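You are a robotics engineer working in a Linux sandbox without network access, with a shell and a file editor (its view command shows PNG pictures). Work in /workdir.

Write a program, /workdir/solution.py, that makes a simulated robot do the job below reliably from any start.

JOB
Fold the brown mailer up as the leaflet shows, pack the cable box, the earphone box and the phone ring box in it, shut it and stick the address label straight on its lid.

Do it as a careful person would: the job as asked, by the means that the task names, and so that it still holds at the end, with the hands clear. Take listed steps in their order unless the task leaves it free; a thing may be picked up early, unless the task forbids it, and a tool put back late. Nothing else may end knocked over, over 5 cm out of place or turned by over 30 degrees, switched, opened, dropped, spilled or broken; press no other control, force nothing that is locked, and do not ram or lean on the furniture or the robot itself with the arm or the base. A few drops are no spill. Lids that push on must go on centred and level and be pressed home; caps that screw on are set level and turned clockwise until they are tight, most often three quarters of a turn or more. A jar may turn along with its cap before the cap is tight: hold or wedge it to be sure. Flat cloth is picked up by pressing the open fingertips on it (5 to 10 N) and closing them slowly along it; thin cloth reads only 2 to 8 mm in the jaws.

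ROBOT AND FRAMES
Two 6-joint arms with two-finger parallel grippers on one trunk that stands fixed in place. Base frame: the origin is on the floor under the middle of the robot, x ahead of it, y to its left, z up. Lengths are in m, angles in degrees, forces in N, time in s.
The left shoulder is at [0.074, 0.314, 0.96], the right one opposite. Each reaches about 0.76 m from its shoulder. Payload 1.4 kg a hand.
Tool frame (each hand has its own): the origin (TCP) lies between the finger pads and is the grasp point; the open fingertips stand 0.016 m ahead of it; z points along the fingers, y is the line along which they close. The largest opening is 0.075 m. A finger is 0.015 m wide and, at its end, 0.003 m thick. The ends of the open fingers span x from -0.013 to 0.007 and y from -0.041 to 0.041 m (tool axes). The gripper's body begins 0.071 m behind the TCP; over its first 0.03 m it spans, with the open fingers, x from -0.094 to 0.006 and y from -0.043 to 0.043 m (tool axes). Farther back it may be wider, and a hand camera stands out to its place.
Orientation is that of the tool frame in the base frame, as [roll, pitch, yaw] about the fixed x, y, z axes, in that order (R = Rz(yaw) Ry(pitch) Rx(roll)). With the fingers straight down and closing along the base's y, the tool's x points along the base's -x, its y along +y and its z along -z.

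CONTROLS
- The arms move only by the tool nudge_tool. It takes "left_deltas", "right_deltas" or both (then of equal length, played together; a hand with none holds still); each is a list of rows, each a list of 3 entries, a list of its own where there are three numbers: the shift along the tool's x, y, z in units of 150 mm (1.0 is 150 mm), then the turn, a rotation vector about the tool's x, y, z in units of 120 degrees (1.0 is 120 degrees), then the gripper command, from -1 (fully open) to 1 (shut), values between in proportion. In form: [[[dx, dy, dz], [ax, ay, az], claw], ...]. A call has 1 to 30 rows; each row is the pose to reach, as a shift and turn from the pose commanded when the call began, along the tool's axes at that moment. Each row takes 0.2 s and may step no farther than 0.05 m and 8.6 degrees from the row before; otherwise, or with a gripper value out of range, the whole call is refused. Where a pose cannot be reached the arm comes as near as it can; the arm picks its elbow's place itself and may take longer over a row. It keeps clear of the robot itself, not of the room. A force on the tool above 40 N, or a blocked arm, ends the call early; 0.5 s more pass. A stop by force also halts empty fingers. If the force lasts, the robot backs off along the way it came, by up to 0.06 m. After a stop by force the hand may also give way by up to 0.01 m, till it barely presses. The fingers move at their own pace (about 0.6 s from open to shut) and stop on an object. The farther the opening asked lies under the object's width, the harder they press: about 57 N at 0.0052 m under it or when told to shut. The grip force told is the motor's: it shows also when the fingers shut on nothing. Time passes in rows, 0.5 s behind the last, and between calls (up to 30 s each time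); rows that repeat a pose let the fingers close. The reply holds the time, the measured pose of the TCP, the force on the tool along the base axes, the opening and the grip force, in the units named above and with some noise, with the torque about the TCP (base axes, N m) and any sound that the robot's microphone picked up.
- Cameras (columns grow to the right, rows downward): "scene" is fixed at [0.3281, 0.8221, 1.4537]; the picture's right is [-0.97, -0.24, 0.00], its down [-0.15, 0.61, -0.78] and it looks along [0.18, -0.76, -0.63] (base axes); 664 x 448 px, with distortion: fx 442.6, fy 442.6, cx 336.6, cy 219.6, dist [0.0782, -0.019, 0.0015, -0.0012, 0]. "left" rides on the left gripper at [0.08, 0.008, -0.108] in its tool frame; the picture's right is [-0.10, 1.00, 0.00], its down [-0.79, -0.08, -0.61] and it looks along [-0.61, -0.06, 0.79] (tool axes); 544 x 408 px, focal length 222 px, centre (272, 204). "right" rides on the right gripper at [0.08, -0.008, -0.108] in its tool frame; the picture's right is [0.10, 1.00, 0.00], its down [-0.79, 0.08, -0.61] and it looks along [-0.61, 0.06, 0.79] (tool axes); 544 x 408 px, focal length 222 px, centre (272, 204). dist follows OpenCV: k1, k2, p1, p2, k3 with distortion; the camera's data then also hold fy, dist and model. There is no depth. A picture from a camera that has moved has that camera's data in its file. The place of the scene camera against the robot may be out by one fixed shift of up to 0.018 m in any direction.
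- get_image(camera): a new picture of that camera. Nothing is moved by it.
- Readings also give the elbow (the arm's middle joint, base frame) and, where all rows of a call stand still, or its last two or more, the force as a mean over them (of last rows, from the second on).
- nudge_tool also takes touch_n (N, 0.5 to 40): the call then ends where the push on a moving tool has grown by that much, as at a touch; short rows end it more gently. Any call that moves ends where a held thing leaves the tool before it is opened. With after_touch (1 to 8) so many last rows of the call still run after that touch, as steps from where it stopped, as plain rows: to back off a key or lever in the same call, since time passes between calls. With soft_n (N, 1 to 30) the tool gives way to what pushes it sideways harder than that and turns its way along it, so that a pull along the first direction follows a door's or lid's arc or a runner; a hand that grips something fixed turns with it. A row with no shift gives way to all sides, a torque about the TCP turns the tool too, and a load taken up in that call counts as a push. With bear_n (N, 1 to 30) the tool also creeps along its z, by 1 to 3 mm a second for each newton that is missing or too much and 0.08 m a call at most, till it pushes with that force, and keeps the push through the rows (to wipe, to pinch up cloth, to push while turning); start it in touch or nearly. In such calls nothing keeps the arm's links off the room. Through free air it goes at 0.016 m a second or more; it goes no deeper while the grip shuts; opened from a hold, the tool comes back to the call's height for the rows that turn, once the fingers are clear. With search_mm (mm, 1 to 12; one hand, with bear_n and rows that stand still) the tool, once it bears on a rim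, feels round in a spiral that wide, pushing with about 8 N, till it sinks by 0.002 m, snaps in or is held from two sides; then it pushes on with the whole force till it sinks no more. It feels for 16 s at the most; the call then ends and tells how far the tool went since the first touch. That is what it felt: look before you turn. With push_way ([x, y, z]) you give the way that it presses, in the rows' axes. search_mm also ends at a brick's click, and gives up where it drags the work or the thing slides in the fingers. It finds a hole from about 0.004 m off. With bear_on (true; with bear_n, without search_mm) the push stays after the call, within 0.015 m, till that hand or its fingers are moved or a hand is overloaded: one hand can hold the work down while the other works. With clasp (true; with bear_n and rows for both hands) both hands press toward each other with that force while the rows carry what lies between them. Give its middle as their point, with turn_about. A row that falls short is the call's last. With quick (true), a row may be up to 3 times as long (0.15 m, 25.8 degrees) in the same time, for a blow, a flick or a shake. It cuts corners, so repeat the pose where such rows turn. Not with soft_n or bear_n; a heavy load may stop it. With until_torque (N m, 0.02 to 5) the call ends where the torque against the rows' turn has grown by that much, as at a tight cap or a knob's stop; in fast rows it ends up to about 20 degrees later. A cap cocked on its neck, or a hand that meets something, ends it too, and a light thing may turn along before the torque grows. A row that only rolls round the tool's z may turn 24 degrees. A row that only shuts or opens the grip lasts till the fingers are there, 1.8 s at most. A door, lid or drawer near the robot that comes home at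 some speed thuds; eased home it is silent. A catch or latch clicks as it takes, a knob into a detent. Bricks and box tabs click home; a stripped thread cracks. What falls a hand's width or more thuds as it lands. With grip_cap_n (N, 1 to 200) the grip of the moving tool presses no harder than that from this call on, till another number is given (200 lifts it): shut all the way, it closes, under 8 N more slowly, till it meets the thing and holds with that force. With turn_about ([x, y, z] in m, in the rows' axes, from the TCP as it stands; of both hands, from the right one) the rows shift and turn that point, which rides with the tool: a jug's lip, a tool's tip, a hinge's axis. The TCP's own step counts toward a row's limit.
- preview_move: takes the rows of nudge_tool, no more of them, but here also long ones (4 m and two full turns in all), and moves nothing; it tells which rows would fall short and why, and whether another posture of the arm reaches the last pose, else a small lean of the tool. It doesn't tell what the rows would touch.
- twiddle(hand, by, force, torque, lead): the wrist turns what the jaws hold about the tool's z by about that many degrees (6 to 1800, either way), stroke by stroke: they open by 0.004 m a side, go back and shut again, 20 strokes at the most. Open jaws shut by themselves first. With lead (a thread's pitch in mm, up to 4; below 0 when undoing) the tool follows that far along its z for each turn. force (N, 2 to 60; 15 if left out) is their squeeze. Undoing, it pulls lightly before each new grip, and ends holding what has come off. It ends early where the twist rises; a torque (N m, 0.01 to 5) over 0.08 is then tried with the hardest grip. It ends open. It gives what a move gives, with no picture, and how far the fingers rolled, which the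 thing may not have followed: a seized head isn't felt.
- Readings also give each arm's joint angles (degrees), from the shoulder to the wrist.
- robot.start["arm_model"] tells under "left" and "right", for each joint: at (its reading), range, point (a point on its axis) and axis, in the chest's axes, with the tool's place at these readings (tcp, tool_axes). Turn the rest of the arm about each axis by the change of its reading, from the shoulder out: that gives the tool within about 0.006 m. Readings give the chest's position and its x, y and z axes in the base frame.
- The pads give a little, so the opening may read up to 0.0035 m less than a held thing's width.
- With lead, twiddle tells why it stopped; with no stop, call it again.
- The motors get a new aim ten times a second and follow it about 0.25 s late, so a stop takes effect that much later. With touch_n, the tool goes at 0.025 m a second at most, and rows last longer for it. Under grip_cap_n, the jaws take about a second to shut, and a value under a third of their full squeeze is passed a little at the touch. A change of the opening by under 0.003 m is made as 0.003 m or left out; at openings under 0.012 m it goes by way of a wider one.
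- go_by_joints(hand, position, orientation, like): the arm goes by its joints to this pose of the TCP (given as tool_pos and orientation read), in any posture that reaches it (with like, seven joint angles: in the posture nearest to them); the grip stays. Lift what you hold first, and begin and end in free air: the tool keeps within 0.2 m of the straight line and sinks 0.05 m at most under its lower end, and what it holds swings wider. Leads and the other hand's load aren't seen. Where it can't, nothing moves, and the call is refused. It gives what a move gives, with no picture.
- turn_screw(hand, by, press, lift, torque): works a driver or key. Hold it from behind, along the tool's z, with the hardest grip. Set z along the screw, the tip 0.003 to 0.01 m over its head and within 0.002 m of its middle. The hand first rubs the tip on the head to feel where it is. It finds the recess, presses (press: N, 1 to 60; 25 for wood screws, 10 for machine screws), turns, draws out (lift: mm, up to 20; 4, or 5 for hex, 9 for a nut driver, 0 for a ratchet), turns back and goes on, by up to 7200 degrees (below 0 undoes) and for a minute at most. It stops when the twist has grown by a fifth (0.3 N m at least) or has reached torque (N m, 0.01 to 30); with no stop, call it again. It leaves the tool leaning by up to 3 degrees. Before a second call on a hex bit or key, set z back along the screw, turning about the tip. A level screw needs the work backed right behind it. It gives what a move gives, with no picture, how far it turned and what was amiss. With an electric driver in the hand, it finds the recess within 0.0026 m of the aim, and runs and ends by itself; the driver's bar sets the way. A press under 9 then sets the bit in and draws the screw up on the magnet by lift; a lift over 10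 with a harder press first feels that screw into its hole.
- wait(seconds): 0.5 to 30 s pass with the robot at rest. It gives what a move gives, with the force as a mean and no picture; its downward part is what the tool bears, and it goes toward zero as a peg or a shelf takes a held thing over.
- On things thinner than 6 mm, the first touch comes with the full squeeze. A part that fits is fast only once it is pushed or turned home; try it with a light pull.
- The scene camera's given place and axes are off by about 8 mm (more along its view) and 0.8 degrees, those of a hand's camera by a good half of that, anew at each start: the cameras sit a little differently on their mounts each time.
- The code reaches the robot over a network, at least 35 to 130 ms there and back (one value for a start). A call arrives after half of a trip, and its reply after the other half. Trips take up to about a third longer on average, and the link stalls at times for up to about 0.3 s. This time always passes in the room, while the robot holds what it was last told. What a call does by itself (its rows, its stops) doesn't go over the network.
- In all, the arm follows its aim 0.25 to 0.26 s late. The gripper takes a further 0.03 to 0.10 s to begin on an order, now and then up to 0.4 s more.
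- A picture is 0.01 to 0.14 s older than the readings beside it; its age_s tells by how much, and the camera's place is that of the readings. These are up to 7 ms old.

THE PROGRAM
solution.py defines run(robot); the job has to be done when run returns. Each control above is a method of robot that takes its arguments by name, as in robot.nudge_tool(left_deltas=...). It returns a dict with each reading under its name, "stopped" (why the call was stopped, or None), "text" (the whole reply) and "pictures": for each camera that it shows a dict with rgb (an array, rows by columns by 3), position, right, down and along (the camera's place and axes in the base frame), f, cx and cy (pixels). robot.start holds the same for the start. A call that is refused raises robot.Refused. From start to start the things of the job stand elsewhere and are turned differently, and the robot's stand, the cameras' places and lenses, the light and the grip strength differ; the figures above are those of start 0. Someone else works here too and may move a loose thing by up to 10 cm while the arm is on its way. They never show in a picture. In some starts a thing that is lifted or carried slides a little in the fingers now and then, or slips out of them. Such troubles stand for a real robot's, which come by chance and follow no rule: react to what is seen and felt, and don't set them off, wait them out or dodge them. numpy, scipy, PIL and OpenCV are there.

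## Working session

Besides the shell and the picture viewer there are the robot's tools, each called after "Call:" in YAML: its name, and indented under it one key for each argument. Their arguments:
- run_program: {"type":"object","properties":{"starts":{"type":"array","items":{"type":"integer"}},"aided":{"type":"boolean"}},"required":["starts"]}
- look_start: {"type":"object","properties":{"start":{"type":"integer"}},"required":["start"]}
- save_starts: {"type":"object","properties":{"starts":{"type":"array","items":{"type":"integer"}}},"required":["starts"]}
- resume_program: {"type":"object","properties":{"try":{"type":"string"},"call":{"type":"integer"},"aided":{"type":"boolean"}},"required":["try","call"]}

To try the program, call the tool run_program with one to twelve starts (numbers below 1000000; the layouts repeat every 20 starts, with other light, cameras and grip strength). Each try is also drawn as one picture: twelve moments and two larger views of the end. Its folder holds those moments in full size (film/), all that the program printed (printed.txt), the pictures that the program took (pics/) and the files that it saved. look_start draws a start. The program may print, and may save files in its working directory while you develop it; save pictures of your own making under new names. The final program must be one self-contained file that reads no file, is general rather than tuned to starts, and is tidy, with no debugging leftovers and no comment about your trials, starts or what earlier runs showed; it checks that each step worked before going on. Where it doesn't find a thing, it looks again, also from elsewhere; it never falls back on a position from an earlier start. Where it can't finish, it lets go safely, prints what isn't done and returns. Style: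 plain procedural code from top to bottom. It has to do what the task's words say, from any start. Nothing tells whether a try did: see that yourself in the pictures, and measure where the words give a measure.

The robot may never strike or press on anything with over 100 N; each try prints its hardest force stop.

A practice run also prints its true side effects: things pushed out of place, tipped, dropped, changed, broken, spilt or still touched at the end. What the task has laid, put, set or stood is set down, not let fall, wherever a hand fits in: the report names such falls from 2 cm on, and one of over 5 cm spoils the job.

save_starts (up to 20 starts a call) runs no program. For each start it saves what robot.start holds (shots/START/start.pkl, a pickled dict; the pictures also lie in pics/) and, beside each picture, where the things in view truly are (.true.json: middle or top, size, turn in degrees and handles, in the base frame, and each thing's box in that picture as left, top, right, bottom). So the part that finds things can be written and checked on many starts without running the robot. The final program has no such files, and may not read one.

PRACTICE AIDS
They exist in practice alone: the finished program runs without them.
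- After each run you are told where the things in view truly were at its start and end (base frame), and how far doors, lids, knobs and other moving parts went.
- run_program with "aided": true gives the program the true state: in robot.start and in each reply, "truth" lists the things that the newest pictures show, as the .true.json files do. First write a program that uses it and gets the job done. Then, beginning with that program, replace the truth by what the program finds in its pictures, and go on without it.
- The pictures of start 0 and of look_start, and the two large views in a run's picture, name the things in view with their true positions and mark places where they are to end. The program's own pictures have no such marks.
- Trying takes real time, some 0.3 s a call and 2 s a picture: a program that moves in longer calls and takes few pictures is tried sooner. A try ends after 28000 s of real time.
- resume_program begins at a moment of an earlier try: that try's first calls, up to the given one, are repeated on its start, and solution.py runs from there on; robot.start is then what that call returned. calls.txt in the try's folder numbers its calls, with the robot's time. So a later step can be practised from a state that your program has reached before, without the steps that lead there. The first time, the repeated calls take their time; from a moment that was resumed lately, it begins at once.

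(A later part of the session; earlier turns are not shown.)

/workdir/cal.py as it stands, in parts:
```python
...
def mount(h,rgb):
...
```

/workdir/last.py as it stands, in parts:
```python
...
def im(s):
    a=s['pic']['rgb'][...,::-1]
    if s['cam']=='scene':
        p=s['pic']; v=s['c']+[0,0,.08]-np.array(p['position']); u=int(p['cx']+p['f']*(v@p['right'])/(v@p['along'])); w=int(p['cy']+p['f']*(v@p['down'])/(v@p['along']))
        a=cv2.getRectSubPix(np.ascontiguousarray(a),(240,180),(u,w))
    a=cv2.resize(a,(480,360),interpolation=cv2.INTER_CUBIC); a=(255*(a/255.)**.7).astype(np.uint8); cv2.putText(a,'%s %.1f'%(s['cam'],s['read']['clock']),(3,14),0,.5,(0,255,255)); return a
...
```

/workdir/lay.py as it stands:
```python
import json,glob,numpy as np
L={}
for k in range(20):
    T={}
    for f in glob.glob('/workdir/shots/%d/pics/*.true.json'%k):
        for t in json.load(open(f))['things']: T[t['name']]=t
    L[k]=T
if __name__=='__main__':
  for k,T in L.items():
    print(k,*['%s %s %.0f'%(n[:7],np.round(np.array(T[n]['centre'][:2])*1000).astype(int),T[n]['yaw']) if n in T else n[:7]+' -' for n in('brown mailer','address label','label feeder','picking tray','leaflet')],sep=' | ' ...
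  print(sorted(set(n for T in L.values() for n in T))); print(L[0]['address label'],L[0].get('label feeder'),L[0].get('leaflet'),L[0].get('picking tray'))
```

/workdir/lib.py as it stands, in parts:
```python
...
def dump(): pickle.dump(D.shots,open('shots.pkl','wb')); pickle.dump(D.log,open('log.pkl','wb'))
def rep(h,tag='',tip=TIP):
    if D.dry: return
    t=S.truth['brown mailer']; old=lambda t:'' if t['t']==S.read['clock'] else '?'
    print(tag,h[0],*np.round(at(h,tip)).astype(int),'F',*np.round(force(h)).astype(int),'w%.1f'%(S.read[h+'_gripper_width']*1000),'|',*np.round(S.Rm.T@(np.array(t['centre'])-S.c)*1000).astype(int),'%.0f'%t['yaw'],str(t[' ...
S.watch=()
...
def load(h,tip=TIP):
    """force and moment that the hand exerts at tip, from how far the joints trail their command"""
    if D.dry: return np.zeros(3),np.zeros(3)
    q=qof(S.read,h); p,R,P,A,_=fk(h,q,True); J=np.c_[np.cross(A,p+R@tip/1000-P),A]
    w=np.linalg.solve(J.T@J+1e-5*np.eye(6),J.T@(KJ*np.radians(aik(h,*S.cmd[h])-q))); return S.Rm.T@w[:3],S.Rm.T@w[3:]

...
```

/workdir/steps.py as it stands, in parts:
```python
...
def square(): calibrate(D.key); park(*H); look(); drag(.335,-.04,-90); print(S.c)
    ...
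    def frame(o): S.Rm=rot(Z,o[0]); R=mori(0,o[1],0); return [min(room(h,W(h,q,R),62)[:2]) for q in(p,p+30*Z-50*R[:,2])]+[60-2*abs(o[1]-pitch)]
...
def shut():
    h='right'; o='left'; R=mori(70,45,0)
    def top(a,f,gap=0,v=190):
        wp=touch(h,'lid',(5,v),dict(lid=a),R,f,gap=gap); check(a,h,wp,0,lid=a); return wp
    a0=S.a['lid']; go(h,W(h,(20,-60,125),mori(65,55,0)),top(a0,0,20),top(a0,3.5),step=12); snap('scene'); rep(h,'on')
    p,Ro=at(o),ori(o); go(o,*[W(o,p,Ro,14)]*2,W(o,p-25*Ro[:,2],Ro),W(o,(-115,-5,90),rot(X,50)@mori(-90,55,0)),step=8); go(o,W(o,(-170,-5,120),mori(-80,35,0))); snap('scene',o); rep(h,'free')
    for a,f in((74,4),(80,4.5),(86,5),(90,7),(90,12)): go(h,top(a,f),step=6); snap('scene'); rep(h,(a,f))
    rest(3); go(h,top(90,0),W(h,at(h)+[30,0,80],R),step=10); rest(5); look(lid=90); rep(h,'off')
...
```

View /workdir/v/a.png

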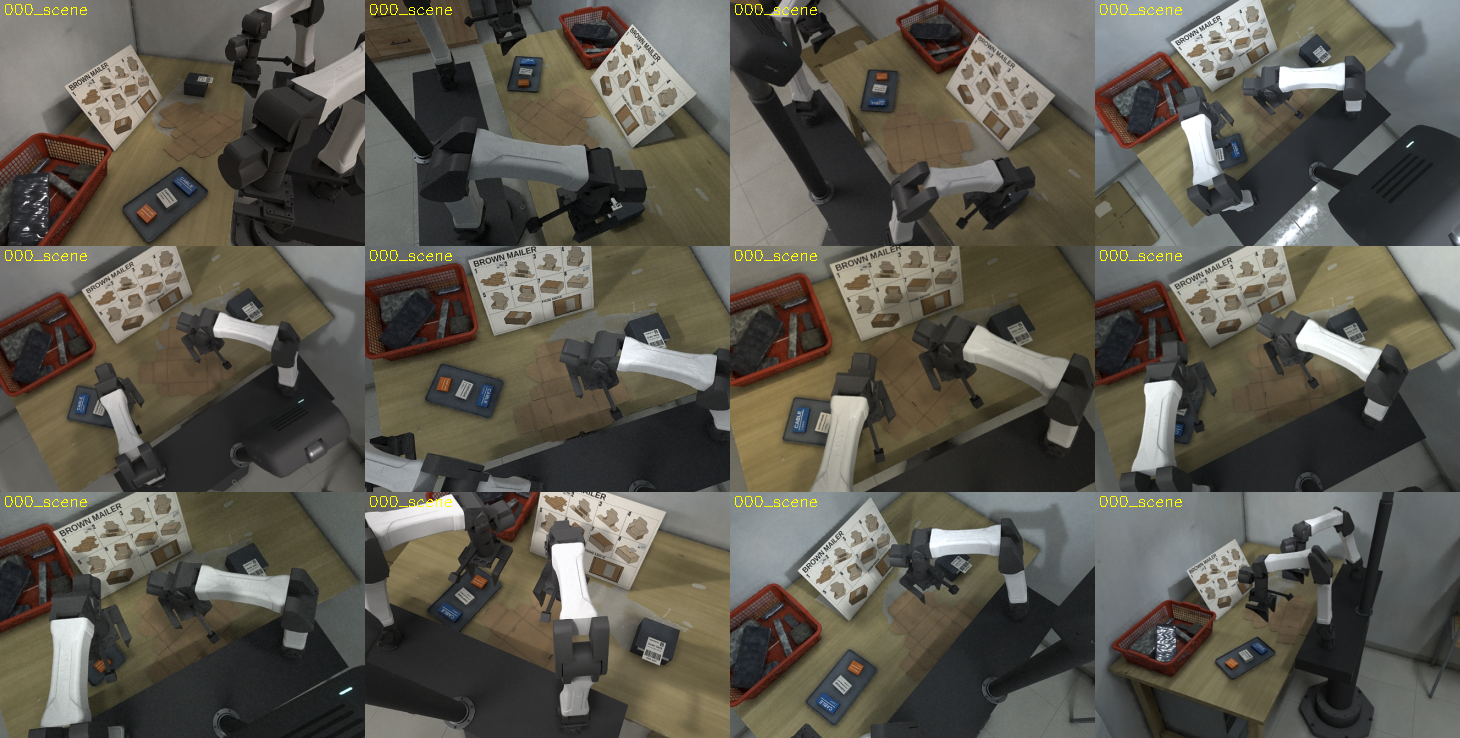

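```bash
cd /workdir && sed -n 96,119p dev.py; cat cal_7.json; echo; cat cal_10.json; echo; python3 - <<'E'
import pickle,glob,os
for d in sorted(glob.glob('/workdir/runs/*')):
    f=d+'/shots.pkl'
    if os.path.exists(f):
        try: Sh=pickle.load(open(f,'rb'))
        except Exception as e: continue
        if Sh and 'a' in Sh[0]: print(d[14:],len(Sh),'%.0f-%.0f'%(Sh[0]['read']['clock'],Sh[-1]['read']['clock']),end=' | ')
E
python3 -c "
from lay import L
for n in('leaflet','label feeder','picking tray','address label'): print([t[n] for t in L.values() if n in t][:1])
print(sorted(set(n for T in L.values() for n in T if 'mailer' not in n)))"
```

```text
def park(*hs):
    move(**{h:[((0.27,-0.36*(1 if h=='right' else -1),0.97),DOWN)] for h in hs})
def calibrate(key):
    fn='/workdir/cal_%s.json'%key
    if os.path.exists(fn):
        S.off={h:np.array(v) for h,v in json.load(open(fn)).items()}; return
    park('left','right')
    for h,sg in(('right',1),('left',-1)):
        ss=[]
        for d,head,pit,lean in [((0,0,120),30,10,0),((60,0,70),90,0,0),((0,60,70),0,10,20),((0,20,60),60,30,-15),((90,40,60),20,0,0)]:
            w=W(h,np.array(d)*[sg,1,1],mori(head*sg,pit,lean*sg),-1)
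            if slack(h,*w[:2])<3: continue
            move(**{h:[w]}); ss.append((snap(h)['rgb'],qof(S.last,h)))
        park(h)
        mp,mR,_=mount(h,ss[0][0])
        def cam(x,k):
            p,R=fk(h,ss[k][1]+x[:6]); return p+R@mp,R@mR
        x=np.zeros(6)
        for rng in(.018,.012,.008,.005,.005):
            OB=[crease_obs(s[0],*cam(x,k),S.c,S.Rm,rng) for k,s in enumerate(ss)]
            f=lambda x:np.concatenate([crease_res(o,*cam(x,k)) for k,o in enumerate(OB) if o])
            x=least_squares(lambda x:np.r_[f(x),x/3],x,loss='soft_l1',f_scale=max(.7,rng*100)).x
        print(h,x,np.median(abs(f(x))),len(ss)); S.off[h]=x
    json.dump({h:v.tolist() for h,v in S.off.items()},open(fn,'w'))
{"left": [1.3029834831584985, -0.5048799554719208, 0.5363141148968641, -0.9521031519193451, 1.2037551319340616, -2.87949059115361], "right": [0.5578717393078442, -0.3387194374226553, 0.43577284154733065, -0.6435059798927457, 0.5724218116814589, -0.502793254180659]}
{"left": [-0.2645586920694785, -0.4679508449274144, 0.9756207859768438, -0.7300002379209981, -0.35007276743703175, -0.02473800350503273], "right": [0.20435768902885948, -0.5363076619124232, 1.2009918645292086, -0.9615779267299862, 0.6436295519379651, 0.4781215986655988]}
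031_start10 10 3-46 | 032_start10 3 36-36 | 033_start10 3 17-17 | 034_start10 19 3-59 | 035_start10 10 53-65 | 036_start10 15 78-133 | 037_start10 18 47-143 | 038_start10 12 45-124 | 039_start10 17 78-179 | 040_start10 3 58-58 | 041_start10 23 78-231 | 042_start10 21 124-231 | 043_start10 18 140-232 | 044_start10 12 143-172 | 045_start10 24 181-268 | 046_start10 19 260-281 | 047_start10 18 284-311 | 048_start10 27 263-286 | 049_start10 34 181-252 | 050_start10 35 174-254 | 051_start10 41 174-299 | 052_start10 12 184-225 | 053_start10 11 97-156 | 054_start10 11 98-156 | 055_start10 13 109-158 | 056_start10 16 147-261 | 057_start10 8 230-245 | 058_start10 33 246-358 | 059_start10 31 339-377 | 060_start10 46 378-509 | 061_start10 52 379-514 | 062_start10 3 459-459 | 063_start10 42 458-570 | 064_start10 8 471-476 | 065_start10 9 471-480 | 066_start10 8 471-479 | 067_start10 54 471-616 | 068_start10 44 507-609 | 069_start10 7 607-612 | 070_start10 18 579-613 | 071_start10 3 602-602 | 072_start10 15 610-625 | 073_start10 16 608-621 | 074_start10 15 579-602 | 075_start10 25 609-662 | 076_start10 56 579-702 | 077_start10 25 658-715 | 078_start10 14 639-658 | 079_start10 14 659-680 | 080_start10 14 681-710 | 081_start10 21 3-28 | 082_start10 85 507-709 | 083_start10 132 507-767 | 084_start10 48 3-78 | []
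[{'name': 'label feeder', 'centre': [0.498, -0.354, 0.787], 'size': [0.12, 0.118, 0.075], 'yaw': -88.0, 'tilt': 0, 'foot_top_z': [0.75, 0.825], 'box': [0, 216, 17, 246]}]
[{'name': 'picking tray', 'centre': [0.406, 0.381, 0.757], 'size': [0.15, 0.25, 0.014], 'yaw': -25.0, 'tilt': 0, 'foot_top_z': [0.75, 0.764], 'box': [243, 87, 408, 203]}]
[{'name': 'address label', 'centre': [0.511, -0.315, 0.825], 'size': [0.056, 0.078, 0.0], 'yaw': -90.0, 'tilt': 0, 'foot_top_z': [0.825, 0.826]}]
['address label', 'cable box', 'earphone box', 'label feeder', 'phone ring box', 'picking tray', 'right drawer of the table']
```

```bash
cd /workdir && cat > ds.py <<'E'
import pickle,glob,numpy as np,cv2,json
def shots(run): return pickle.load(open(glob.glob('/workdir/runs/%03d_*'%run)[0]+'/shots.pkl','rb'))
def chroma(rgb):
    f=cv2.GaussianBlur(rgb.astype(np.float32),(0,0),1)+3; L=np.log(f); return L[...,0]-L[...,1],L[...,1]-L[...,2]
E
python3 - <<'E'
from ds import *
I=[]
P=[pickle.load(open('shots/%d/start.pkl'%k,'rb'))['pictures'][c] for k,c in((0,'right'),(7,'right'),(12,'right'))]
S=shots(60); P+=[s['pic'] for s in S if s['cam']!='scene' and s['tag']=='look'][:3]
for p in P:
    a,b=chroma(p['rgb']); im=p['rgb'][...,::-1]
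    g=np.clip((a+.05)*255/.5,0,255).astype(np.uint8); g2=np.clip((a-.35*b+.15)*255/.4,0,255).astype(np.uint8)
    I.append(cv2.resize(np.hstack([(255*(im/255.)**.7).astype(np.uint8),cv2.cvtColor(g,cv2.COLOR_GRAY2BGR),cv2.cvtColor(g2,cv2.COLOR_GRAY2BGR)]),None,fx=.5,fy=.5,interpolation=cv2.INTER_AREA))
cv2.imwrite('v/a.png',np.hstack([np.vstack(I[:3]),np.vstack(I[3:])]))
E
```

```text
(no output)
```

View /workdir/v/a.png

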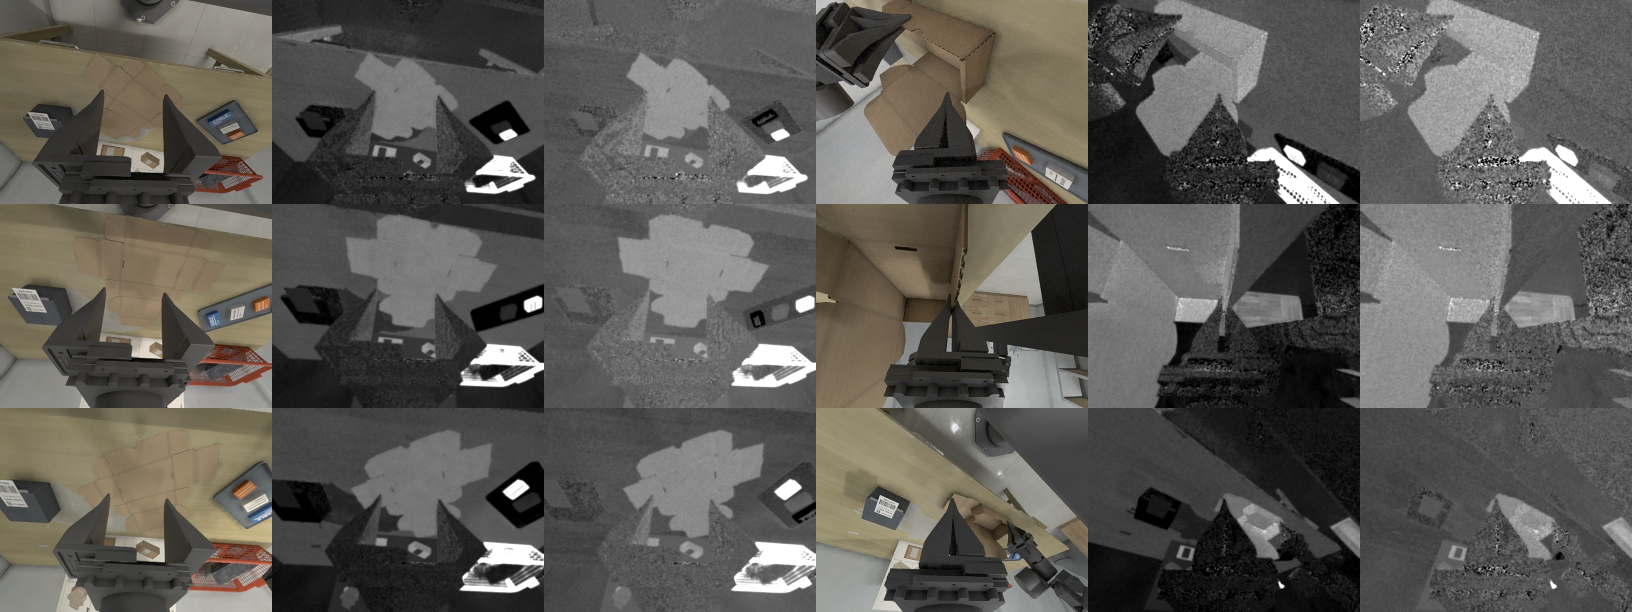

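```bash
mkdir -p /workdir/src && cd /workdir/src && cat > a_arm.py <<'E'
"""Fold the brown mailer, pack three boxes in it, shut it and stick the address label on its lid.

Lengths are in mm, angles in degrees and forces in N. Hand poses are given in a work frame that stands on
the table under the thing in hand. For the mailer its X points right and its Y to the back wall.
"""
import itertools
import re
from types import SimpleNamespace
import cv2
import numpy as np
from scipy.ndimage import gaussian_filter1d, map_coordinates
from scipy.optimize import least_squares
from scipy.spatial.transform import Rotation
X,Y,Z=np.eye(3)
HANDS=('left','right')
SIDE={'left':-1,'right':1}
OTHER={'left':'right','right':'left'}
TABLE_TOP=750.
"# Everything that is known about the robot and the scene."
S=SimpleNamespace()
class Trouble(Exception):
    """A step did not work."""
"## Arms"
JOINT_AXES=np.array([Z,Y,Y,Y,-Z,X])
JOINT_POINTS=np.array([(60,0,919),(80,0,960),(80,0,1224),(325,0,1284),(399,0,1284),(434,0,1284.)])
JOINT_ZERO=np.array([0,0,90,0,90,0.])
JOINT_LOW=np.array([-148,-88,2,-88,2,-118.])
JOINT_HIGH=np.array([173,118,175,88,178,118.])
"# N mm per radian."
JOINT_STIFFNESS=np.array([80,80,80,10,10,10.])*1000
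DOWN=np.diag([-1.,1,-1])
"# Points of the hand: between the fingertips and between the pads."
TIP=np.array([0,0,16.])
PAD=np.array([0,0,4.])
def unit(v): return v/(np.linalg.norm(v,axis=-1,keepdims=True)+1e-12)
def rot(axis,degrees):
    """Rotation matrix for a turn about a unit axis."""
    x,y,z=axis; k=np.array([[0,-z,y],[z,0,-x],[-y,x,0.]]); t=np.radians(degrees)
    return np.eye(3)+np.sin(t)*k+(1-np.cos(t))*k@k
def arm(h,q):
    """Pose of the tool at joint angles q, with each joint's place, axis and link orientation."""
    s=SIDE[h]; R,t=np.eye(3),-300.*s*Y; places,axes,links=[],[],[]
    for i,(axis,point) in enumerate(zip(JOINT_AXES,JOINT_POINTS)):
        axis=axis*(s if i in(0,4,5) else 1); places.append(R@point+t); axes.append(R@axis)
        R=R@rot(axis,q[i]-JOINT_ZERO[i]); t=places[-1]-R@point; links.append(R)
    return R@[565.3,0,1240]+t,R@np.array([Z,Y,-X]),np.array(places),np.array(axes),links
def joints(h,p,R):
    """Joint angles, elbow up, for a pose of the tool, or None where it is too far."""
    s=SIDE[h]; z=R[:,2]; wrist=p-44*R[:,0]-166.3*z-[60,-300*s,960]
    turn=np.arctan2(wrist[1],wrist[0]); out=np.array([np.cos(turn),np.sin(turn),0]); across=np.array([-out[1],out[0],0])
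    link=unit(z-across*(z@across)); wrist=wrist-74*link; r,height=wrist@out-20,wrist[2]
    upper,fore,far=264,np.hypot(245,60),np.hypot(r,height)
    if far>=upper+fore: return None
    q2=np.pi/2-np.arctan2(height,r)-np.arccos(np.clip((upper**2+far**2-fore**2)/(2*upper*far),-1,1))
    slope=np.arctan2(60,245)-np.arctan2(height-upper*np.cos(q2),r-upper*np.sin(q2))
    q4=(np.arctan2(-link[2],link@out)-slope+np.pi)%(2*np.pi)-np.pi
    x=np.cross(across,link); q6=s*np.arctan2(R[:,0]@np.cross(z,x),R[:,0]@x)
    return np.degrees([s*turn,q2,slope-q2+np.pi/2,q4,np.pi/2-s*np.arcsin(np.clip(z@across,-1,1)),q6])
def slack(h,p,R):
    """How far the joints are from their limits at this pose."""
    q=joints(h,p,R)
    return -99 if q is None else np.minimum(q-JOINT_LOW,JOINT_HIGH-q).min()
def read_pose(h,reading): return 1000*np.array(reading[h+'_tool_pos']),Rotation.from_euler('xyz',reading[h+'_orientation'],degrees=True).as_matrix()
"## Shapes"
"# Blocks round the right arm as (link, x from, x to, y from, y to, z from, z to); the first three follow the opening."
ARM_BLOCKS=np.array([(0,-15,8,-42,42,-10,16),(0,-50,8,-52,52,-40,-10),(0,-92,8,-62,62,-72,-48),(0,-96,8,-44,44,-103,-70),(0,-74,-14,-28,28,-190,-100),(0,62,100,-28,12,-140,-88),(0,0,70,-16,6,-125,-105),(1,-28,45,-26,26,-26,26),(2,-25,103,-28,28,-25,88),(3,0,280,-38,40,25,95)],float)
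"# A finger's sections as (z, x of its sloping side, thickness); its straight side is at x = 6.5."
FINGER_SECTIONS=np.array([(-70,-80,24),(-53,-62,22),(-43,-53,18.5),(-33,-44,14.5),(-24,-36,10.5),(-15.5,-29,7),(-8,-23,5.2),(-1,-16.8,4.3),(5,-11.4,3.6),(10,-6.9,3.3),(13,-1.5,3.2),(16,1,3.2)])
def finger_points():
    """Points spread over the finger on the side of +y, with the jaws shut."""
    points=[]
    for z in np.arange(16,-70,-2.5):
        x0,thick=[np.interp(z,FINGER_SECTIONS[:,0],c) for c in FINGER_SECTIONS.T[1:]]
        for x in np.linspace(x0,6.5,int((6.5-x0)/4)+2): points+=[(x,0,z),(x,thick*(.35+.65*(x-x0)/(6.5-x0)),z)]
    return np.array(points)
FINGER=finger_points()
def arm_blocks(h,p,R,width):
    """Centres, axes and half sizes of the blocks round an arm."""
    p,R,places,_,links=arm(h,joints(h,p,R)); mirror=np.diag([1,SIDE[h],1]); link=ARM_BLOCKS[:,0].astype(int)
    spans=ARM_BLOCKS[:,1:].reshape(-1,3,2).copy(); spans[:3,1]-=np.array([-1,1])*(75-width)/2
    axes=(np.array([R,links[4],links[3],links[2]])@mirror)[link]
    return np.einsum('kij,kj->ki',axes,spans.mean(2))+np.array([p,*places[[4,3,2]]])[link],axes,np.diff(spans)[...,0]/2
def blocks(*spans,origin=(0,0,0),R=np.eye(3)):
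    """Blocks from their spans along the axes of a frame."""
    spans=np.array(spans,float).reshape(-1,3,2)
    return spans.mean(2)@R.T+origin,np.tile(R,(len(spans),1,1)),np.diff(spans)[...,0]/2
def some(shape,part): return tuple(x[part] for x in shape)
def joined(*shapes): return tuple(np.concatenate(x) for x in zip(*shapes))
def gap(a,b):
    """Least distance between two sets of blocks, by separating axes."""
    A,B=np.broadcast_arrays(a[1].transpose(0,2,1)[:,None],b[1].transpose(0,2,1)[None])
    axes=np.concatenate([A,B,np.cross(A[:,:,:,None],B[:,:,None]).reshape(*A.shape[:2],9,3)],2)
    length=np.linalg.norm(axes,axis=-1,keepdims=True); axes=np.where(length>1e-3,axes/(length+1e-9),axes[:,:,:1])
    apart=abs(axes@(a[0][:,None]-b[0])[...,None])[...,0]
    return (apart-(abs(axes@a[1][:,None])*a[2][:,None,None]).sum(-1)-(abs(axes@b[1][None])*b[2][None,:,None]).sum(-1)).max(2).min()
TRUNK=blocks((-100,156,-500,500,740,850),(0,135,-365,-235,740,1000),(0,135,235,365,740,1000))
TABLE=blocks((150,1000,-900,900,700,TABLE_TOP))
def mailer_panels():
    """Each panel of the flat mailer: its parent, a point on its hinge, the way it folds up, and its outline."""
    def mirrored(*half): return [*half,*[(-x,y) for x,y in half[::-1]]]
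    panels={'base':(None,None,None,mirrored((88.3,-51.5),(88.3,51.5))),'front':('base',(0,-51.5),-X,mirrored((85,-51.5),(85,-109.5))),'back':('base',(0,51.5),X,mirrored((85,51.5),(85,109.3))),'lid':('back',(0,109.3),X,mirrored((77,109.3),(77,209))),'flap':('lid',(0,209),X,mirrored((73.3,209),(72,243),(66,256),(52,261.5)))}
    ear=[(85,108),(105.6,106),(131.3,91.8),(132.5,60.5),(128,54.5),(85,54.5)]
    wing=[(76.8,203),(126,186.6),(126.5,154.5),(112,135),(99,120.5),(86,113),(76.8,111.5)]
    for h,s in SIDE.items():
        for name,parent,hinge,outline in (('back ear','back',85,ear),('front ear','front',85,[(x,-y) for x,y in ear]),('outer','base',88.3,[(88.3,-53.2),(146.4,-53.2),(146.4,53.2),(88.3,53.2)]),('top',h+' outer',146.4,[(146.4,-49),(153.1,-49),(153.1,49),(146.4,49)]),('inner',h+' top',153.1,[(153.1,-49),(208.6,-46.6),(208.6,46.6),(153.1,49)]),('wing','lid',76.8,wing)):
            panels[h+' '+name]=(parent,(hinge*s,0),-s*Y,[(x*s,y) for x,y in outline])
    return panels
PANELS=mailer_panels()
HINGES=list(PANELS)[1:]
def panel_frames(fold):
    """Place of each panel at the given hinge angles; the base may also rock backward, roll to a side or be up."""
    rock,roll=rot(-X,fold.get('rock',0)),rot(Y,fold.get('roll',0))
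    back,side=np.array([0,51.5,1.5]),np.array([88.3*np.sign(fold.get('roll',0)),0,1.5])
    frames={'base':(roll@rock,roll@(back-rock@back-side)+side+fold.get('up',0)*Z)}
    for name in HINGES:
        parent,point,axis,_=PANELS[name]; turn,point=rot(axis,fold.get(name,0)),np.array([*point,1.5]); R,t=frames[parent]
        frames[name]=(R@turn,R@(point-turn@point)+t)
    return frames
def sides_of(outline):
    """Outward normals and offsets of a convex outline's sides."""
    corners=np.array(outline,float); normals=unit((np.roll(corners,-1,0)-corners)[:,::-1]*[1,-1])
    normals*=np.sign(((corners-corners.mean(0))*normals).sum(1))[:,None]
    return normals,(corners*normals).sum(1)
def outside(points,name):
    """How far points, in a panel's own frame, lie outside its outline."""
    normals,offsets=sides_of(PANELS[name][3])
    return (points[...,:2]@normals.T-offsets).max(-1)
def panel_points(name):
    corners=np.array(PANELS[name][3])
    grid=np.stack(np.meshgrid(*[np.linspace(a,b,int((b-a)/14)+2) for a,b in zip(corners.min(0),corners.max(0))]),-1).reshape(-1,2)
    points=np.vstack([grid[outside(grid,name)<.1],corners,(corners+np.roll(corners,1,0))/2])
    return np.c_[points,np.full(len(points),1.5)]
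PANEL_POINTS={name:panel_points(name) for name in PANELS}
def sheet(fold):
    """Points spread over the whole mailer."""
    return np.vstack([PANEL_POINTS[name]@R.T+t for name,(R,t) in panel_frames(fold).items()])
def point_gap(points,shape):
    """Least distance, along their axes, from blocks to points."""
    return (abs((points-shape[0][:,None])@shape[1])-shape[2][:,None]).max(2).min()
E
cat > b_see.py <<'E'
"## Cameras"
"# The outer and inner outline of an open finger as its own hand's camera sees it."
FINGER_OUTER=np.array([(6.4,39.6,11.2),(6.5,40.4,6.3),(6.5,41.5,.2),(6.6,42.6,-7),(6.8,44.4,-15.5),(6.9,48,-24),(7,51.9,-33.7),(7.1,55.9,-43.4),(7.2,59.6,-53.1)])
FINGER_INNER=np.array([(3.7,37.3,14.8),(-1.5,36.6,13),(-6.9,36.6,9.9),(-11.4,36.8,5.1),(-16.8,36.8,-1),(-23,37.1,-8.2),(-29.2,37.5,-15.5),(-36.2,37.9,-24),(-43.9,38.4,-32.5)])
def project(picture,pose,points):
    """Pixels at which a camera at this pose sees the points."""
    local=(points-pose[0])@pose[1]; x,y=np.moveaxis(local[...,:2]/np.maximum(local[...,2:],1),-1,0)
    if 'dist' in picture:
        k1,k2,p1,p2,k3=picture['dist']; r=np.minimum(x*x+y*y,2); grow=1+k1*r+k2*r**2+k3*r**3
        x,y=x*grow+2*p1*x*y+p2*(r+2*x*x),y*grow+p1*(r+2*y*y)+2*p2*x*y
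    return np.stack([picture['f']*x+picture['cx']-.5,picture.get('fy',picture['f'])*y+picture['cy']-.5],-1)
def given_pose(picture):
    u,_,v=np.linalg.svd(np.array([picture['right'],picture['down'],picture['along']]).T)
    return 1000*np.array(picture['position']),u@v
def shifted(pose,by): return pose[0]+by[:3],Rotation.from_rotvec(by[3:],degrees=True).as_matrix()@pose[1]
def sample(image,pixels):
    """The image's values at the pixels, and 0 outside it."""
    return map_coordinates(image,[pixels[...,1],pixels[...,0]],order=1)
def peak_offset(before,peak,after): return np.clip(.5*(before-after)/(before-2*peak+after-1e-9),-1,1)
def find_mount(h,picture):
    """Pose of a hand's camera in its tool frame, from the outlines of the open fingers."""
    s=SIDE[h]; right=unit(np.array([.0974*s,.9952,0])); along=np.array([-.6093,.0596*s,.7908]); along=unit(along-right*(along@right))
    drawn=np.array([79.8,-8*s,-107.8]),np.array([right,np.cross(along,right),along]).T
    image=cv2.GaussianBlur(picture['rgb'][...,0]**.7,(0,0),.7); steps=np.linspace(0,8,25)
    points=np.array([np.array([np.interp(steps,range(9),c) for c in outline.T]).T*[1,k,1]-.46*Y for k in(1,-1) for outline in(FINGER_OUTER,FINGER_INNER)])
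    def pixels(by): return project(picture,shifted(drawn,by),points)
    normals=unit(np.gradient(pixels(np.zeros(6)),axis=1))[...,::-1]*[1,-1]*np.array([1,-1,-1,1])[:,None,None]
    def contrast(by): at=pixels(by); return np.clip(sample(image,at+1.5*normals)-sample(image,at-1.5*normals),-5,5).sum()
    by=max((np.r_[drawn[1]@shift,0,0,0] for shift in itertools.product(range(-10,11),range(-10,11),(-9,-4.5,0,4.5,9))),key=contrast)
    for reach in(3,2,2):
        at,t=pixels(by),np.arange(-reach,reach+.01,.25)
        slope=gaussian_filter1d(sample(image,at[:,:,None]+t[:,None]*normals[:,:,None]),2,axis=2,order=1)
        k=slope[...,1:-1].argmax(2)[...,None]+1; near=[np.take_along_axis(slope,k+i,2)[...,0] for i in(-1,0,1)]
        edges=at+normals*(t[k[...,0]]+.25*peak_offset(*near))[...,None]; weight=np.clip(near[1]/.6,0,1)/.3
        def misfit(x): return np.r_[(((pixels(x)-edges)*normals).sum(2)*weight).ravel(),x[:3]/4,x[3:]/.17]
        by=least_squares(misfit,by,loss='soft_l1').x
    return shifted(drawn,by)
def make_view(camera,picture,reading):
    """A picture with its log brightness, its two log colour ratios and the joint angles that go with it."""
    rgb=picture['rgb'].astype(np.float32); log=np.log(cv2.GaussianBlur(rgb,(0,0),.9)+3)
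    return SimpleNamespace(camera=camera,picture=picture,light=np.log(rgb.mean(2)+6),red=log[...,0]-log[...,1],yellow=log[...,1]-log[...,2],q={h:joints(h,*read_pose(h,reading)) for h in HANDS},width={h:1000*reading[h+'_gripper_width'] for h in HANDS})
def camera_pose(view,errors=None):
    """Where the view's camera truly is."""
    error=(errors or S.errors)[view.camera]
    if view.camera=='scene': return shifted(given_pose(view.picture),error)
    p,R=arm(view.camera,view.q[view.camera]+error)[:2]; mount=S.mounts[view.camera]
    return p+R@mount[0],R@mount[1]
"## Fitting shapes to pictures"
def solid(outlines,height,piece=14):
    """Flat convex bodies: their faces as planes, and their edges cut into short pieces."""
    planes,pieces,owners=[],[],[]
    for k,outline in enumerate(outlines):
        normals,offsets=sides_of(outline); faces=[(0,0,1,height),(0,0,-1,0),*np.c_[normals,0*offsets,offsets]]
        planes.append(faces+[faces[0]]*(10-len(faces))); corners=np.array(outline,float)
        edges=[(np.r_[a,z],np.r_[b,z]) for a,b in zip(corners,np.roll(corners,1,0)) for z in(0,height)]
        if height>8: edges+=[(np.r_[a,0],np.r_[a,height]) for a in corners]
        for a,b in edges:
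            cuts=np.linspace(a,b,int(np.linalg.norm(b-a)/piece+1.5)); pieces+=zip(cuts,cuts[1:]); owners+=[k]*(len(cuts)-1)
    return SimpleNamespace(planes=np.array(planes,float),pieces=np.array(pieces),owners=np.array(owners))
def moved_planes(planes,R,t):
    normals=planes[...,:3]@R.transpose(0,2,1)
    return np.concatenate([normals,planes[...,3:]+normals@t[...,None]],2)
def arm_planes(view):
    """The faces of the arms' parts, which hide what lies behind them."""
    out=[]
    for h in HANDS:
        p,R=arm(h,view.q[h]+S.errors[h])[:2]; w=view.width[h]/2; own=h==view.camera; pad=1.5 if own else 6
        centres,axes,halves=some(arm_blocks(h,p,R,75),[3] if own else slice(3,None))
        faces=np.concatenate([np.tile(np.r_[np.eye(3),-np.eye(3)],(len(halves),1,1)),np.tile(halves+pad,2)[...,None]],2)
        fingers=np.array([[(1,0,0,6.5+pad),(0,0,1,16+pad),(0,-k,0,pad-w),(0,k,.25,w+7+pad),(-.75,0,.66,12.5+pad),(0,0,-1,72)] for k in(1,-1)])
        out+=[moved_planes(faces,axes,centres),moved_planes(fingers,np.array([R,R]),np.array([p,p]))]
    return np.concatenate(out)
def first_hit(eye,points,planes,shrink=0):
    """Where the rays from the eye through the points first meet a body, in parts of the way to each point."""
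    flat=planes.reshape(-1,4).astype(np.float32); rate=(points-eye).astype(np.float32)@flat[:,:3].T+np.float32(1e-9)
    t=((flat[:,3]-shrink-flat[:,:3]@eye).astype(np.float32)/rate).reshape(len(points),*planes.shape[:2]); leaving=(rate>0).reshape(t.shape)
    enter,leave=np.where(leaving,0,t).max(2),np.where(leaving,t,np.inf).min(2)
    return np.where(enter<leave,enter,np.inf).min(1)
def edge_clues(view,pose,planes,ends,mask,reach,inner):
    """For each piece of edge in view: its number, its normal in the picture, and likely edges along that normal."""
    eye,middle=pose[0],ends.mean(1); pixels=project(view.picture,pose,ends); centre=pixels.mean(1); depth=(middle-eye)@pose[1][:,2]
    along=pixels[:,1]-pixels[:,0]; normal=unit(along)[:,::-1]*[1,-1]; size=np.array(mask.shape[::-1])
    seen=np.flatnonzero((depth>40)&(centre>3).all(1)&(centre<size-4).all(1)&(np.linalg.norm(along,axis=1)>1.5))
    seen=seen[first_hit(eye,middle[seen],planes,.3)>1-1/depth[seen]]
    pixel=normal[seen]@pose[1][:,:2].T*(depth[seen]/view.picture['f'])[:,None]; arms=arm_planes(view)
    def covered(bodies,offsets,limit): return np.array([first_hit(eye,middle[seen]+k*pixel,bodies)<limit for k in offsets])
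    left2,left,right,right2=covered(planes,(-2.5,-.3,.3,2.5),9)
    outline=(left&left2&~right&~right2)|(right&right2&~left&~left2)
    keep=(outline|(inner&left&right&left2&right2))&~covered(arms,(-2,2),np.where(outline,1.3,1)).any(0)
    seen,outline=seen[keep],outline[keep]; normal=normal[seen]*np.where(left[keep],1,-1)[:,None]
    t=np.arange(-reach-4,reach+4.1,.5); line=centre[seen,None,None]+t[:,None,None]*normal[:,None,None]+np.linspace(-.4,.4,5)[:,None]*along[seen,None,None]
    inside,light=sample(mask,line).mean(2),sample(view.light,line).mean(2)
    step=-gaussian_filter1d(inside,2.6,order=1)*3.6*np.clip(np.roll(inside,5,1)+.5,0,1)*np.clip(.5-np.roll(inside,-5,1),0,1)
    shade=np.hypot(gaussian_filter1d(light,1.8,order=1)*25,np.maximum(gaussian_filter1d(light,4)-gaussian_filter1d(light,1.5),0)*25)
    shade=.5*np.tanh(shade)*np.clip(np.minimum(np.roll(inside,6,1),np.roll(inside,-6,1))+.3,0,1)
    strength=np.where(outline[:,None],step,shade); before,peak,after=strength[:,7:-9],strength[:,8:-8],strength[:,9:-7]
    order=np.argsort(np.where((peak>before)&(peak>=after),-peak,0),1)[:,:5]
    offsets=np.take_along_axis(t[8:-8]+.5*peak_offset(before,peak,after),order,1)
    weights=np.take_along_axis(np.where((peak>before)&(peak>=after),np.clip(peak,0,1)**2,0),order,1)
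    known=abs(inside[:,abs(t)<5]).mean(1)>.5
    return SimpleNamespace(seen=seen,normal=normal,offsets=offsets,weights=weights,outline=outline&known,noise=np.hypot(.8,view.picture['f']/depth[seen]),centre=centre[seen])
def fit(views,masks,shape,place,start,covariance,reaches,inner=False):
    """Adjust a shape's parameters, and any camera errors behind them, until its edges lie on those of the pictures.

    place(x) gives the bodies' frames and the views' camera poses. Returns the parameters, their covariance,
    and the numbers of outline pieces that were found and that were missed.
    """
    x,prior=start.copy(),np.linalg.inv(covariance); free=np.flatnonzero(np.diag(covariance)>1e-5)
    def edges(R,t): return shape.pieces@R[shape.owners].transpose(0,2,1)+t[shape.owners,None]
    for reach in reaches:
        R,t,poses=place(x); ends,planes=edges(R,t),moved_planes(shape.planes,R,t)
        clues=[edge_clues(view,pose,planes,ends,mask,reach,inner and reach<12) for view,pose,mask in zip(views,poses,masks)]
        def across(x):
            R,t,poses=place(x); middles=edges(R,t).mean(1)
            return np.concatenate([(project(view.picture,pose,middles[c.seen])*c.normal).sum(1) for view,pose,c in zip(views,poses,clues)])
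        here=across(x); slopes=np.zeros((len(here),len(x)))
        for k in free: slopes[:,k]=(across(x+.05*np.eye(len(x))[k])-here)/.05
        offsets,weights,outline,noise=[np.concatenate([getattr(c,name) for c in clues]) for name in('offsets','weights','outline','noise')]
        spread=np.minimum(((slopes@covariance)*slopes).sum(1),(reach/2)**2); change=np.zeros(len(x))
        for cooling in .55**np.arange(9):
            variance=noise**2+cooling*spread; likely=weights*np.exp(-.5*(offsets-(slopes@change)[:,None])**2/variance[:,None])
            share=likely/(likely.sum(1,keepdims=True)+.03); trust=.5/variance
            information=slopes.T@(slopes*(trust*share.sum(1))[:,None])+prior
            change=np.linalg.solve(information,slopes.T@(trust*(share*offsets).sum(1))+prior@(start-x))
        x=x+change
    found=share.sum(1)>.5
    dbg(setattr(S,'clues',(clues,found,slopes@change)))
    return x,np.linalg.inv(information),int((outline&found).sum()),int((outline&~found).sum())
MAILER=solid([panel[3] for panel in PANELS.values()],3)
CAMERAS=('left','right','scene')
FOLDS=['rock','roll','up']+HINGES
def card_mask(view):
    """1 where the picture shows card, -1 where it shows something else, and 0 where it is too dark to tell."""
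    table,card=S.colours[view.camera]; level=(view.red-table)/(card-table)
    mask=np.minimum(np.clip(2.5*(level-.5),-1,1),np.clip(2*(2.8-level),-1,1))
    return mask*np.clip((cv2.GaussianBlur(view.light,(0,0),1.5)-3.3)/.4,0,1)
def fit_mailer(views,pose,fold,doubt,reaches=(14,8,5)):
    """Fit the mailer's pose (x, y, yaw), its folds and the cameras' errors to the views."""
    start=np.r_[pose,[fold.get(name,0) for name in FOLDS],np.concatenate([S.errors[c] for c in CAMERAS])]; n=3+len(FOLDS)
    covariance=np.zeros((len(start),len(start))); covariance[:n,:n]=np.diag(np.square([doubt.get(name,.001) for name in['x','y','yaw']+FOLDS])); covariance[n:,n:]=S.doubt
    def parts(x): return x[:3],dict(zip(FOLDS,x[3:])),dict(zip(CAMERAS,x[n:].reshape(3,6)))
    def place(x):
        pose,fold,errors=parts(x); turn=rot(Z,pose[2]); R,t=map(np.array,zip(*panel_frames(fold).values()))
        return turn@R,t@turn.T+[*pose[:2],TABLE_TOP],[camera_pose(view,errors) for view in views]
    x,covariance,found,missed=fit(views,[card_mask(view) for view in views],MAILER,place,start,covariance,reaches,True)
    pose,fold,errors=parts(x)
    return SimpleNamespace(pose=pose,fold=fold,errors=errors,doubt=covariance[n:,n:],spread=dict(zip(['x','y','yaw']+FOLDS,np.sqrt(np.diag(covariance)))),found=found,missed=missed)
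E
cd /workdir && cat > dv.py <<'E'
import sys,glob,pickle,json,time,os
def dbg(*a): pass
for _f in sorted(glob.glob('/workdir/src/[a-z]_*.py')): exec(compile(open(_f).read(),_f,'exec'))
np.set_printoptions(precision=2,suppress=True,linewidth=200)
OLD={'fw':'front','bw':'back','lid':'lid','tuck':'flap'}
for _h in HANDS:
    for a,b in(('fe','front ear'),('be','back ear'),('ow','outer'),('wt','top'),('iw','inner'),('wing','wing')): OLD[_h[0]+a]=_h+' '+b
def shots(run): return pickle.load(open(glob.glob('/workdir/runs/%03d_*'%run)[0]+'/shots.pkl','rb'))
def overlay(views,scale=1):
    clues,found,d=S.clues; i=0; out=[]
    for v,c in zip(views,clues):
        im=cv2.resize((255*(v.picture['rgb'][...,::-1]/255.)**.7).astype(np.uint8),None,fx=2,fy=2)
        for k in range(len(c.seen)):
            p=(c.centre[k]+d[i]*c.normal[k]+.5)*2-.5; e=c.normal[k][::-1]*[1,-1]*4
            cv2.line(im,tuple(((p-e)*16).astype(int)),tuple(((p+e)*16).astype(int)),((0,255,0) if c.outline[k] else (255,255,0)) if found[i] else ((0,0,255) if c.outline[k] else (255,0,255)),1,cv2.LINE_AA,4); i+=1
        if v.camera=='scene' and len(c.seen): im=cv2.resize(cv2.getRectSubPix(im,(544,408),tuple(2*c.centre.mean(0))),None,fx=2,fy=2)
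        out.append(cv2.resize(im,(int(544*scale),int(408*scale)),interpolation=cv2.INTER_AREA))
    return out
def save(I,n=3):
    while len(I)%n and len(I)>n: I.append(I[0]*0)
    cv2.imwrite('/workdir/v/a.png',np.vstack([np.hstack(I[i:i+n]) for i in range(0,len(I),n)]))
E
cat > f1.py <<'E'
from dv import *
st=pickle.load(open('shots/10/start.pkl','rb'))
S.mounts={h:find_mount(h,st['pictures'][h]) for h in HANDS}
import cal
for h in HANDS: print(S.mounts[h][0],cal.mount(h,st['pictures'][h]['rgb'])[0]*1000)
pickle.dump(S.mounts,open('m10.pkl','wb'))
for run in(34,60,83):
  for s in shots(run)[:40:3]:
    v=make_view(s['cam'],s['pic'],s['read']); ok=v.light>3.9
    hist,e=np.histogram(v.red[ok],np.arange(-.1,.4,.02)); print(run,s['cam'][0],'%.2f'%np.median(v.light),' '.join('%2d'%(99*x/hist.max()) for x in hist))
E
python3 f1.py | cut -c1-120
```

```text
[  83.1    13.52 -108.13] [  83.11   13.53 -108.1 ]
[  79.44   -9.68 -105.75] [  79.45   -9.72 -105.7 ]
34 s 4.49  0  4  2 15 78 99 31  6 11 78 21  5  2 19  6  1  1  0  0  0  0  0  0  0
34 s 4.50  0  5  2 15 80 99 32  6 12 82 22  5  2 22  5  1  1  0  0  0  0  0  0  0
34 s 4.49  0  5  2 19 93 95 30  6 13 99 24  6  3 14  3  1  1  0  0  0  0  0  0  0
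34 s 4.49  0  4  1 18 90 99 27  5 13 97 23  5  2 14  8  1  1  0  0  0  0  0  0  0
34 s 4.50  0  5  2 19 82 99 31  6 12 95 23  5  2  8  6  1  1  0  0  0  0  0  0  0
34 r 4.52  1  1 13 99 44 50 22  7 96 38  2  1  8 74  5  0  0  0  0  0  0  0  0  0
34 r 4.50  1  1 13 99 43 49 21  7 94 39  2  1  9 73  6  0  0  0  0  0  0  0  0  0
60 s 4.50  0  4  2 18 85 88 32  6 13 99 23  4  1  1  4  1  1  0  0  0  0  0  0  0
60 s 4.50  0  4  2 19 81 94 32  6 13 99 23  5  1  1  3  1  1  0  0  0  0  0  0  0
60 s 4.49  0  5  2 18 77 93 32  6 13 99 22  5  1  3  4  1  1  0  0  0  0  0  0  0
60 r 4.33  0  4  5 29 13 11  6  7 83 99 12  1 10 36 22 17 23  0  0  0  0  0  0  0
60 s 4.52  0  4  2 14 69 99 29  6 10 90 21  4  1  1  1  1  1  0  0  0  0  0  0  0
60 s 4.50  0  4  2 18 79 93 32  6 13 99 22  5  1  1  3  1  1  0  0  0  0  0  0  0
60 l 4.07  0  0  0  2 25 70 61 21  7 23 99 40  4  3 12 25 13 13 20 12  2  0  0  0
60 s 4.50  0  4  2 17 81 85 29  5 11 99 21  4  1  1  2  1  1  0  0  0  0  0  0  0
60 l 3.95  0  0  0  2 23 64 59 23  7 24 99 48  5  3 11 21 11  7  9  4  0  0  0  0
60 s 4.50  0  4  2 17 81 86 30  6 12 99 21  4  1  1  2  1  1  0  0  0  0  0  0  0
60 s 4.50  0  4  2 17 81 87 29  6 12 99 21  4  1  1  2  1  1  0  0  0  0  0  0  0
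60 s 4.50  0  4  2 17 81 90 31  6 13 99 22  4  1  1  2  1  1  0  0  0  0  0  0  0
60 s 4.50  0  4  2 19 81 93 32  6 12 99 22  5  1  1  3  1  1  0  0  0  0  0  0  0
60 l 4.04  0  0  0  2 24 67 61 21  7 22 99 44  4  3 11 25 16 15 15  7  1  0  0  0
83 s 4.50  0  4  2 15 78 99 32  6 12 90 21  5  1  1  5  2  1  0  0  0  0  0  0  0
83 l 4.50  2 14 24 19 61 69 13  5  2 15 99 22  1  0  0  0  0  0  0  0  0  0  0  0
83 s 4.52  0  6  2 14 79 95 31  6 12 99 22  4  1  1  1  1  0  0  0  0  0  0  0  0
83 s 4.52  0  6  2 14 79 95 31  6 12 99 22  5  1  1  1  1  1  0  0  0  0  0  0  0
83 l 4.46  1 23 64 23 58 96 21 20  7 20 99 38  3  1  1  1  3  7  8  3  0  0  0  0
83 l 4.52  0  3  7 10 65 99 16 10  4 27 86 13  2  2 10 23 29 21  4  0  0  0  0  0
83 l 4.57  0  2  7 11 65 99 15 10  3 29 96 20  3  2 12 27 31 21  3  0  0  0  0  0
83 l 4.44  1 17 47 20 19 72 15 11  5 22 99 39  3  1  1  2  4  8  6  2  1  0  0  0
83 l 4.47  0  4  6  4 30 62  9  8  4 25 99 27  3  1  5 12 12  9  2  0  0  0  0  0
83 l 4.40  0  4  6  4 31 58  9  7  3 27 99 29  3  1  2  8 11  9  2  0  0  0  0  0
83 s 4.50  0  5  2 14 76 99 32  6 13 90 21  4  1  1  2  1  1  0  0  0  0  0  0  0
83 s 4.48  0  5  2 19 88 99 30  6 15 93 21  5  1  1  1  1  1  0  0  0  0  0  0  0
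83 s 4.48  0  5  2 20 90 99 31  6 15 94 22  5  1  1  1  2  1  0  0  0  0  0  0  0
83 s 4.49  0  4  1 18 84 99 30  6 14 95 21  5  1  1  1  2  1  0  0  0  0  0  0  0
```

```bash
cd /workdir && sed -i 's/table,card=S.colours\[view.camera\]; level=(view.red-table)\/(card-table)/level=(view.red-S.wood[view.camera][0])\/.085/; s/np.clip(2\*(2.8-level),-1,1)/np.clip(2*(4.2-level),-1,1)/' src/b_see.py && cat >> dv.py <<'E'
def looks(run):
    G={}
    for s in shots(run): G.setdefault(s['read']['clock'],{})[s['cam']]=s
    for t,g in G.items():
        s=list(g.values())[-1]; T=s['truth']; b=T['brown mailer']
        if b['t']!=t: continue
        fold={OLD[n]:v['now'] for n,v in T.items() if n in OLD}; fresh={OLD[n] for n,v in T.items() if n in OLD and v['t']==t}
        pose=np.r_[np.array(b['centre'][:2])*1000,b['yaw']]
        if b['tilt']>30 and abs(fold.get('front',0))<10: fold['rock']=b['tilt']; pose[:2]+=(rot(Z,b['yaw'])@Y)[:2]*51.5*(np.cos(np.radians(b['tilt']))-1)
        elif b['tilt']>0: continue
        yield t,[make_view(c,x['pic'],x['read']) for c,x in g.items()],pose,fold,fresh,s
def setup10():
    S.mounts=pickle.load(open('/workdir/m10.pkl','rb')); S.wood={'scene':[.09],'right':[.08],'left':[.11]}
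    S.errors={h:np.array(v) for h,v in json.load(open('/workdir/cal_10.json')).items()}; S.errors['scene']=np.zeros(6)
E
cat > f2.py <<'E'
from dv import *
setup10(); S.doubt=np.diag(np.r_[[.8]*12,[8]*3,[.8]*3]**2)
I=[]
for run in map(int,sys.argv[1:]):
  for t,views,pose,fold,fresh,s in looks(run):
    if len(views)<2 or s['tag']!='look': continue
    t0=time.time(); r=fit_mailer(views,pose,fold,dict(x=.6,y=.6,yaw=.4,rock=.5,**{n:1 if n in fresh else 4 for n in HINGES}),(20,10,6))
    print(run,t,r.found,r.missed,*[(v.camera[0],r.errors[v.camera]) for v in views],'%.2fs'%(time.time()-t0))
    I+=overlay(views,.95)
save(I[:9])
E
python3 f2.py 60 83
```

```text
60 377.9 116 0 ('s', array([ 3.48,  4.1 , 10.13, -0.02,  0.76,  0.28])) ('l', array([-0.49, -1.  ,  1.92, -1.57, -1.3 , -0.6 ])) ('r', array([ 0.27, -0.26,  0.78, -1.03,  0.74,  0.44])) 0.19s
60 497.0 106 0 ('s', array([-0.44,  1.45,  4.46,  0.07,  0.48,  0.59])) ('r', array([ 0.74, -0.85,  1.22, -0.93,  0.95,  0.55])) ('l', array([-0.44, -0.65,  0.95, -0.62, -0.69, -0.77])) 0.18s
83 506.6 138 0 ('s', array([-6.93,  3.38,  2.47, -0.11,  0.18,  0.66])) ('l', array([-0.25, -1.11,  0.42, -0.62, -1.17, -0.16])) ('r', array([ 0.71, -0.44,  0.74, -1.2 , -0.15,  0.69])) 0.19s
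83 520.0 104 2 ('s', array([-4.18,  3.23,  5.91, -0.06,  0.14,  0.53])) ('l', array([ 0.07, -0.89,  1.23, -0.65, -0.66,  0.21])) 0.15s
83 526.5 100 0 ('s', array([-1.08,  3.04,  4.76, -0.07,  0.38,  0.72])) ('l', array([-0.16, -0.76,  1.33, -0.86, -0.63,  0.04])) 0.14s
83 542.9 117 2 ('s', array([ 2.64,  3.24,  7.55, -0.21,  0.6 ,  1.11])) ('l', array([ 0.28, -0.61,  1.34, -0.91,  0.01,  0.09])) 0.15s
83 549.6 128 1 ('s', array([ 2.94,  1.97,  5.36, -0.12,  0.58,  1.08])) ('l', array([ 0.17, -0.38,  1.21, -0.82, -0.1 , -0.  ])) 0.15s
83 569.0 86 1 ('s', array([ 0.77,  2.43,  3.12, -0.01,  0.49,  0.64])) ('l', array([ 0.17, -0.48,  1.11, -0.73, -0.32,  0.33])) 0.14s
83 575.6 82 0 ('s', array([0.5 , 1.81, 3.28, 0.02, 0.5 , 0.68])) ('l', array([ 0.12, -0.25,  1.06, -0.65, -0.11,  0.42])) 0.14s
83 578.9 103 1 ('s', array([-3.07,  4.26,  2.79, -0.17,  0.28,  0.73])) ('l', array([-0.5 , -1.42,  0.74,  0.26, -1.06, -0.22])) 0.14s
83 586.6 94 2 ('s', array([-6.61,  1.58,  3.47, -0.01,  0.13,  0.29])) ('l', array([-0.87, -0.7 ,  1.01, -0.74, -1.15, -0.65])) 0.14s
83 610.2 93 9 ('s', array([-3.57,  3.78, -1.44, -0.18,  0.28,  0.75])) ('r', array([ 0.28, -0.74,  1.09, -0.88,  0.47,  0.8 ])) 0.15s
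83 623.0 79 9 ('s', array([-3.48,  1.78, -4.28, -0.03,  0.26,  0.38])) ('r', array([ 0.42,  1.6 ,  0.47, -1.36,  1.12,  0.61])) 0.13s
83 626.5 123 2 ('s', array([-0.45,  0.8 , -1.67,  0.06,  0.41,  0.31])) ('l', array([-0.68, -0.74,  0.66, -0.73, -0.86, -0.79])) 0.14s
83 719.7 120 2 ('s', array([-2.02,  0.55, -9.01,  0.02,  0.28,  0.4 ])) ('r', array([ 0.37,  0.23,  0.32, -0.53,  0.79, -0.21])) ('l', array([-0.66, -0.8 ,  0.84, -0.64, -0.89, -0.84])) 0.18s
83 766.0 117 0 ('s', array([-1.87,  0.35, -8.35,  0.08,  0.27,  0.3 ])) ('l', array([-0.3 , -0.83,  0.92, -0.78, -0.55, -0.57])) ('r', array([ 0.45, -0.65,  0.75, -0.96, -0.28,  0.7 ])) 0.17s
```

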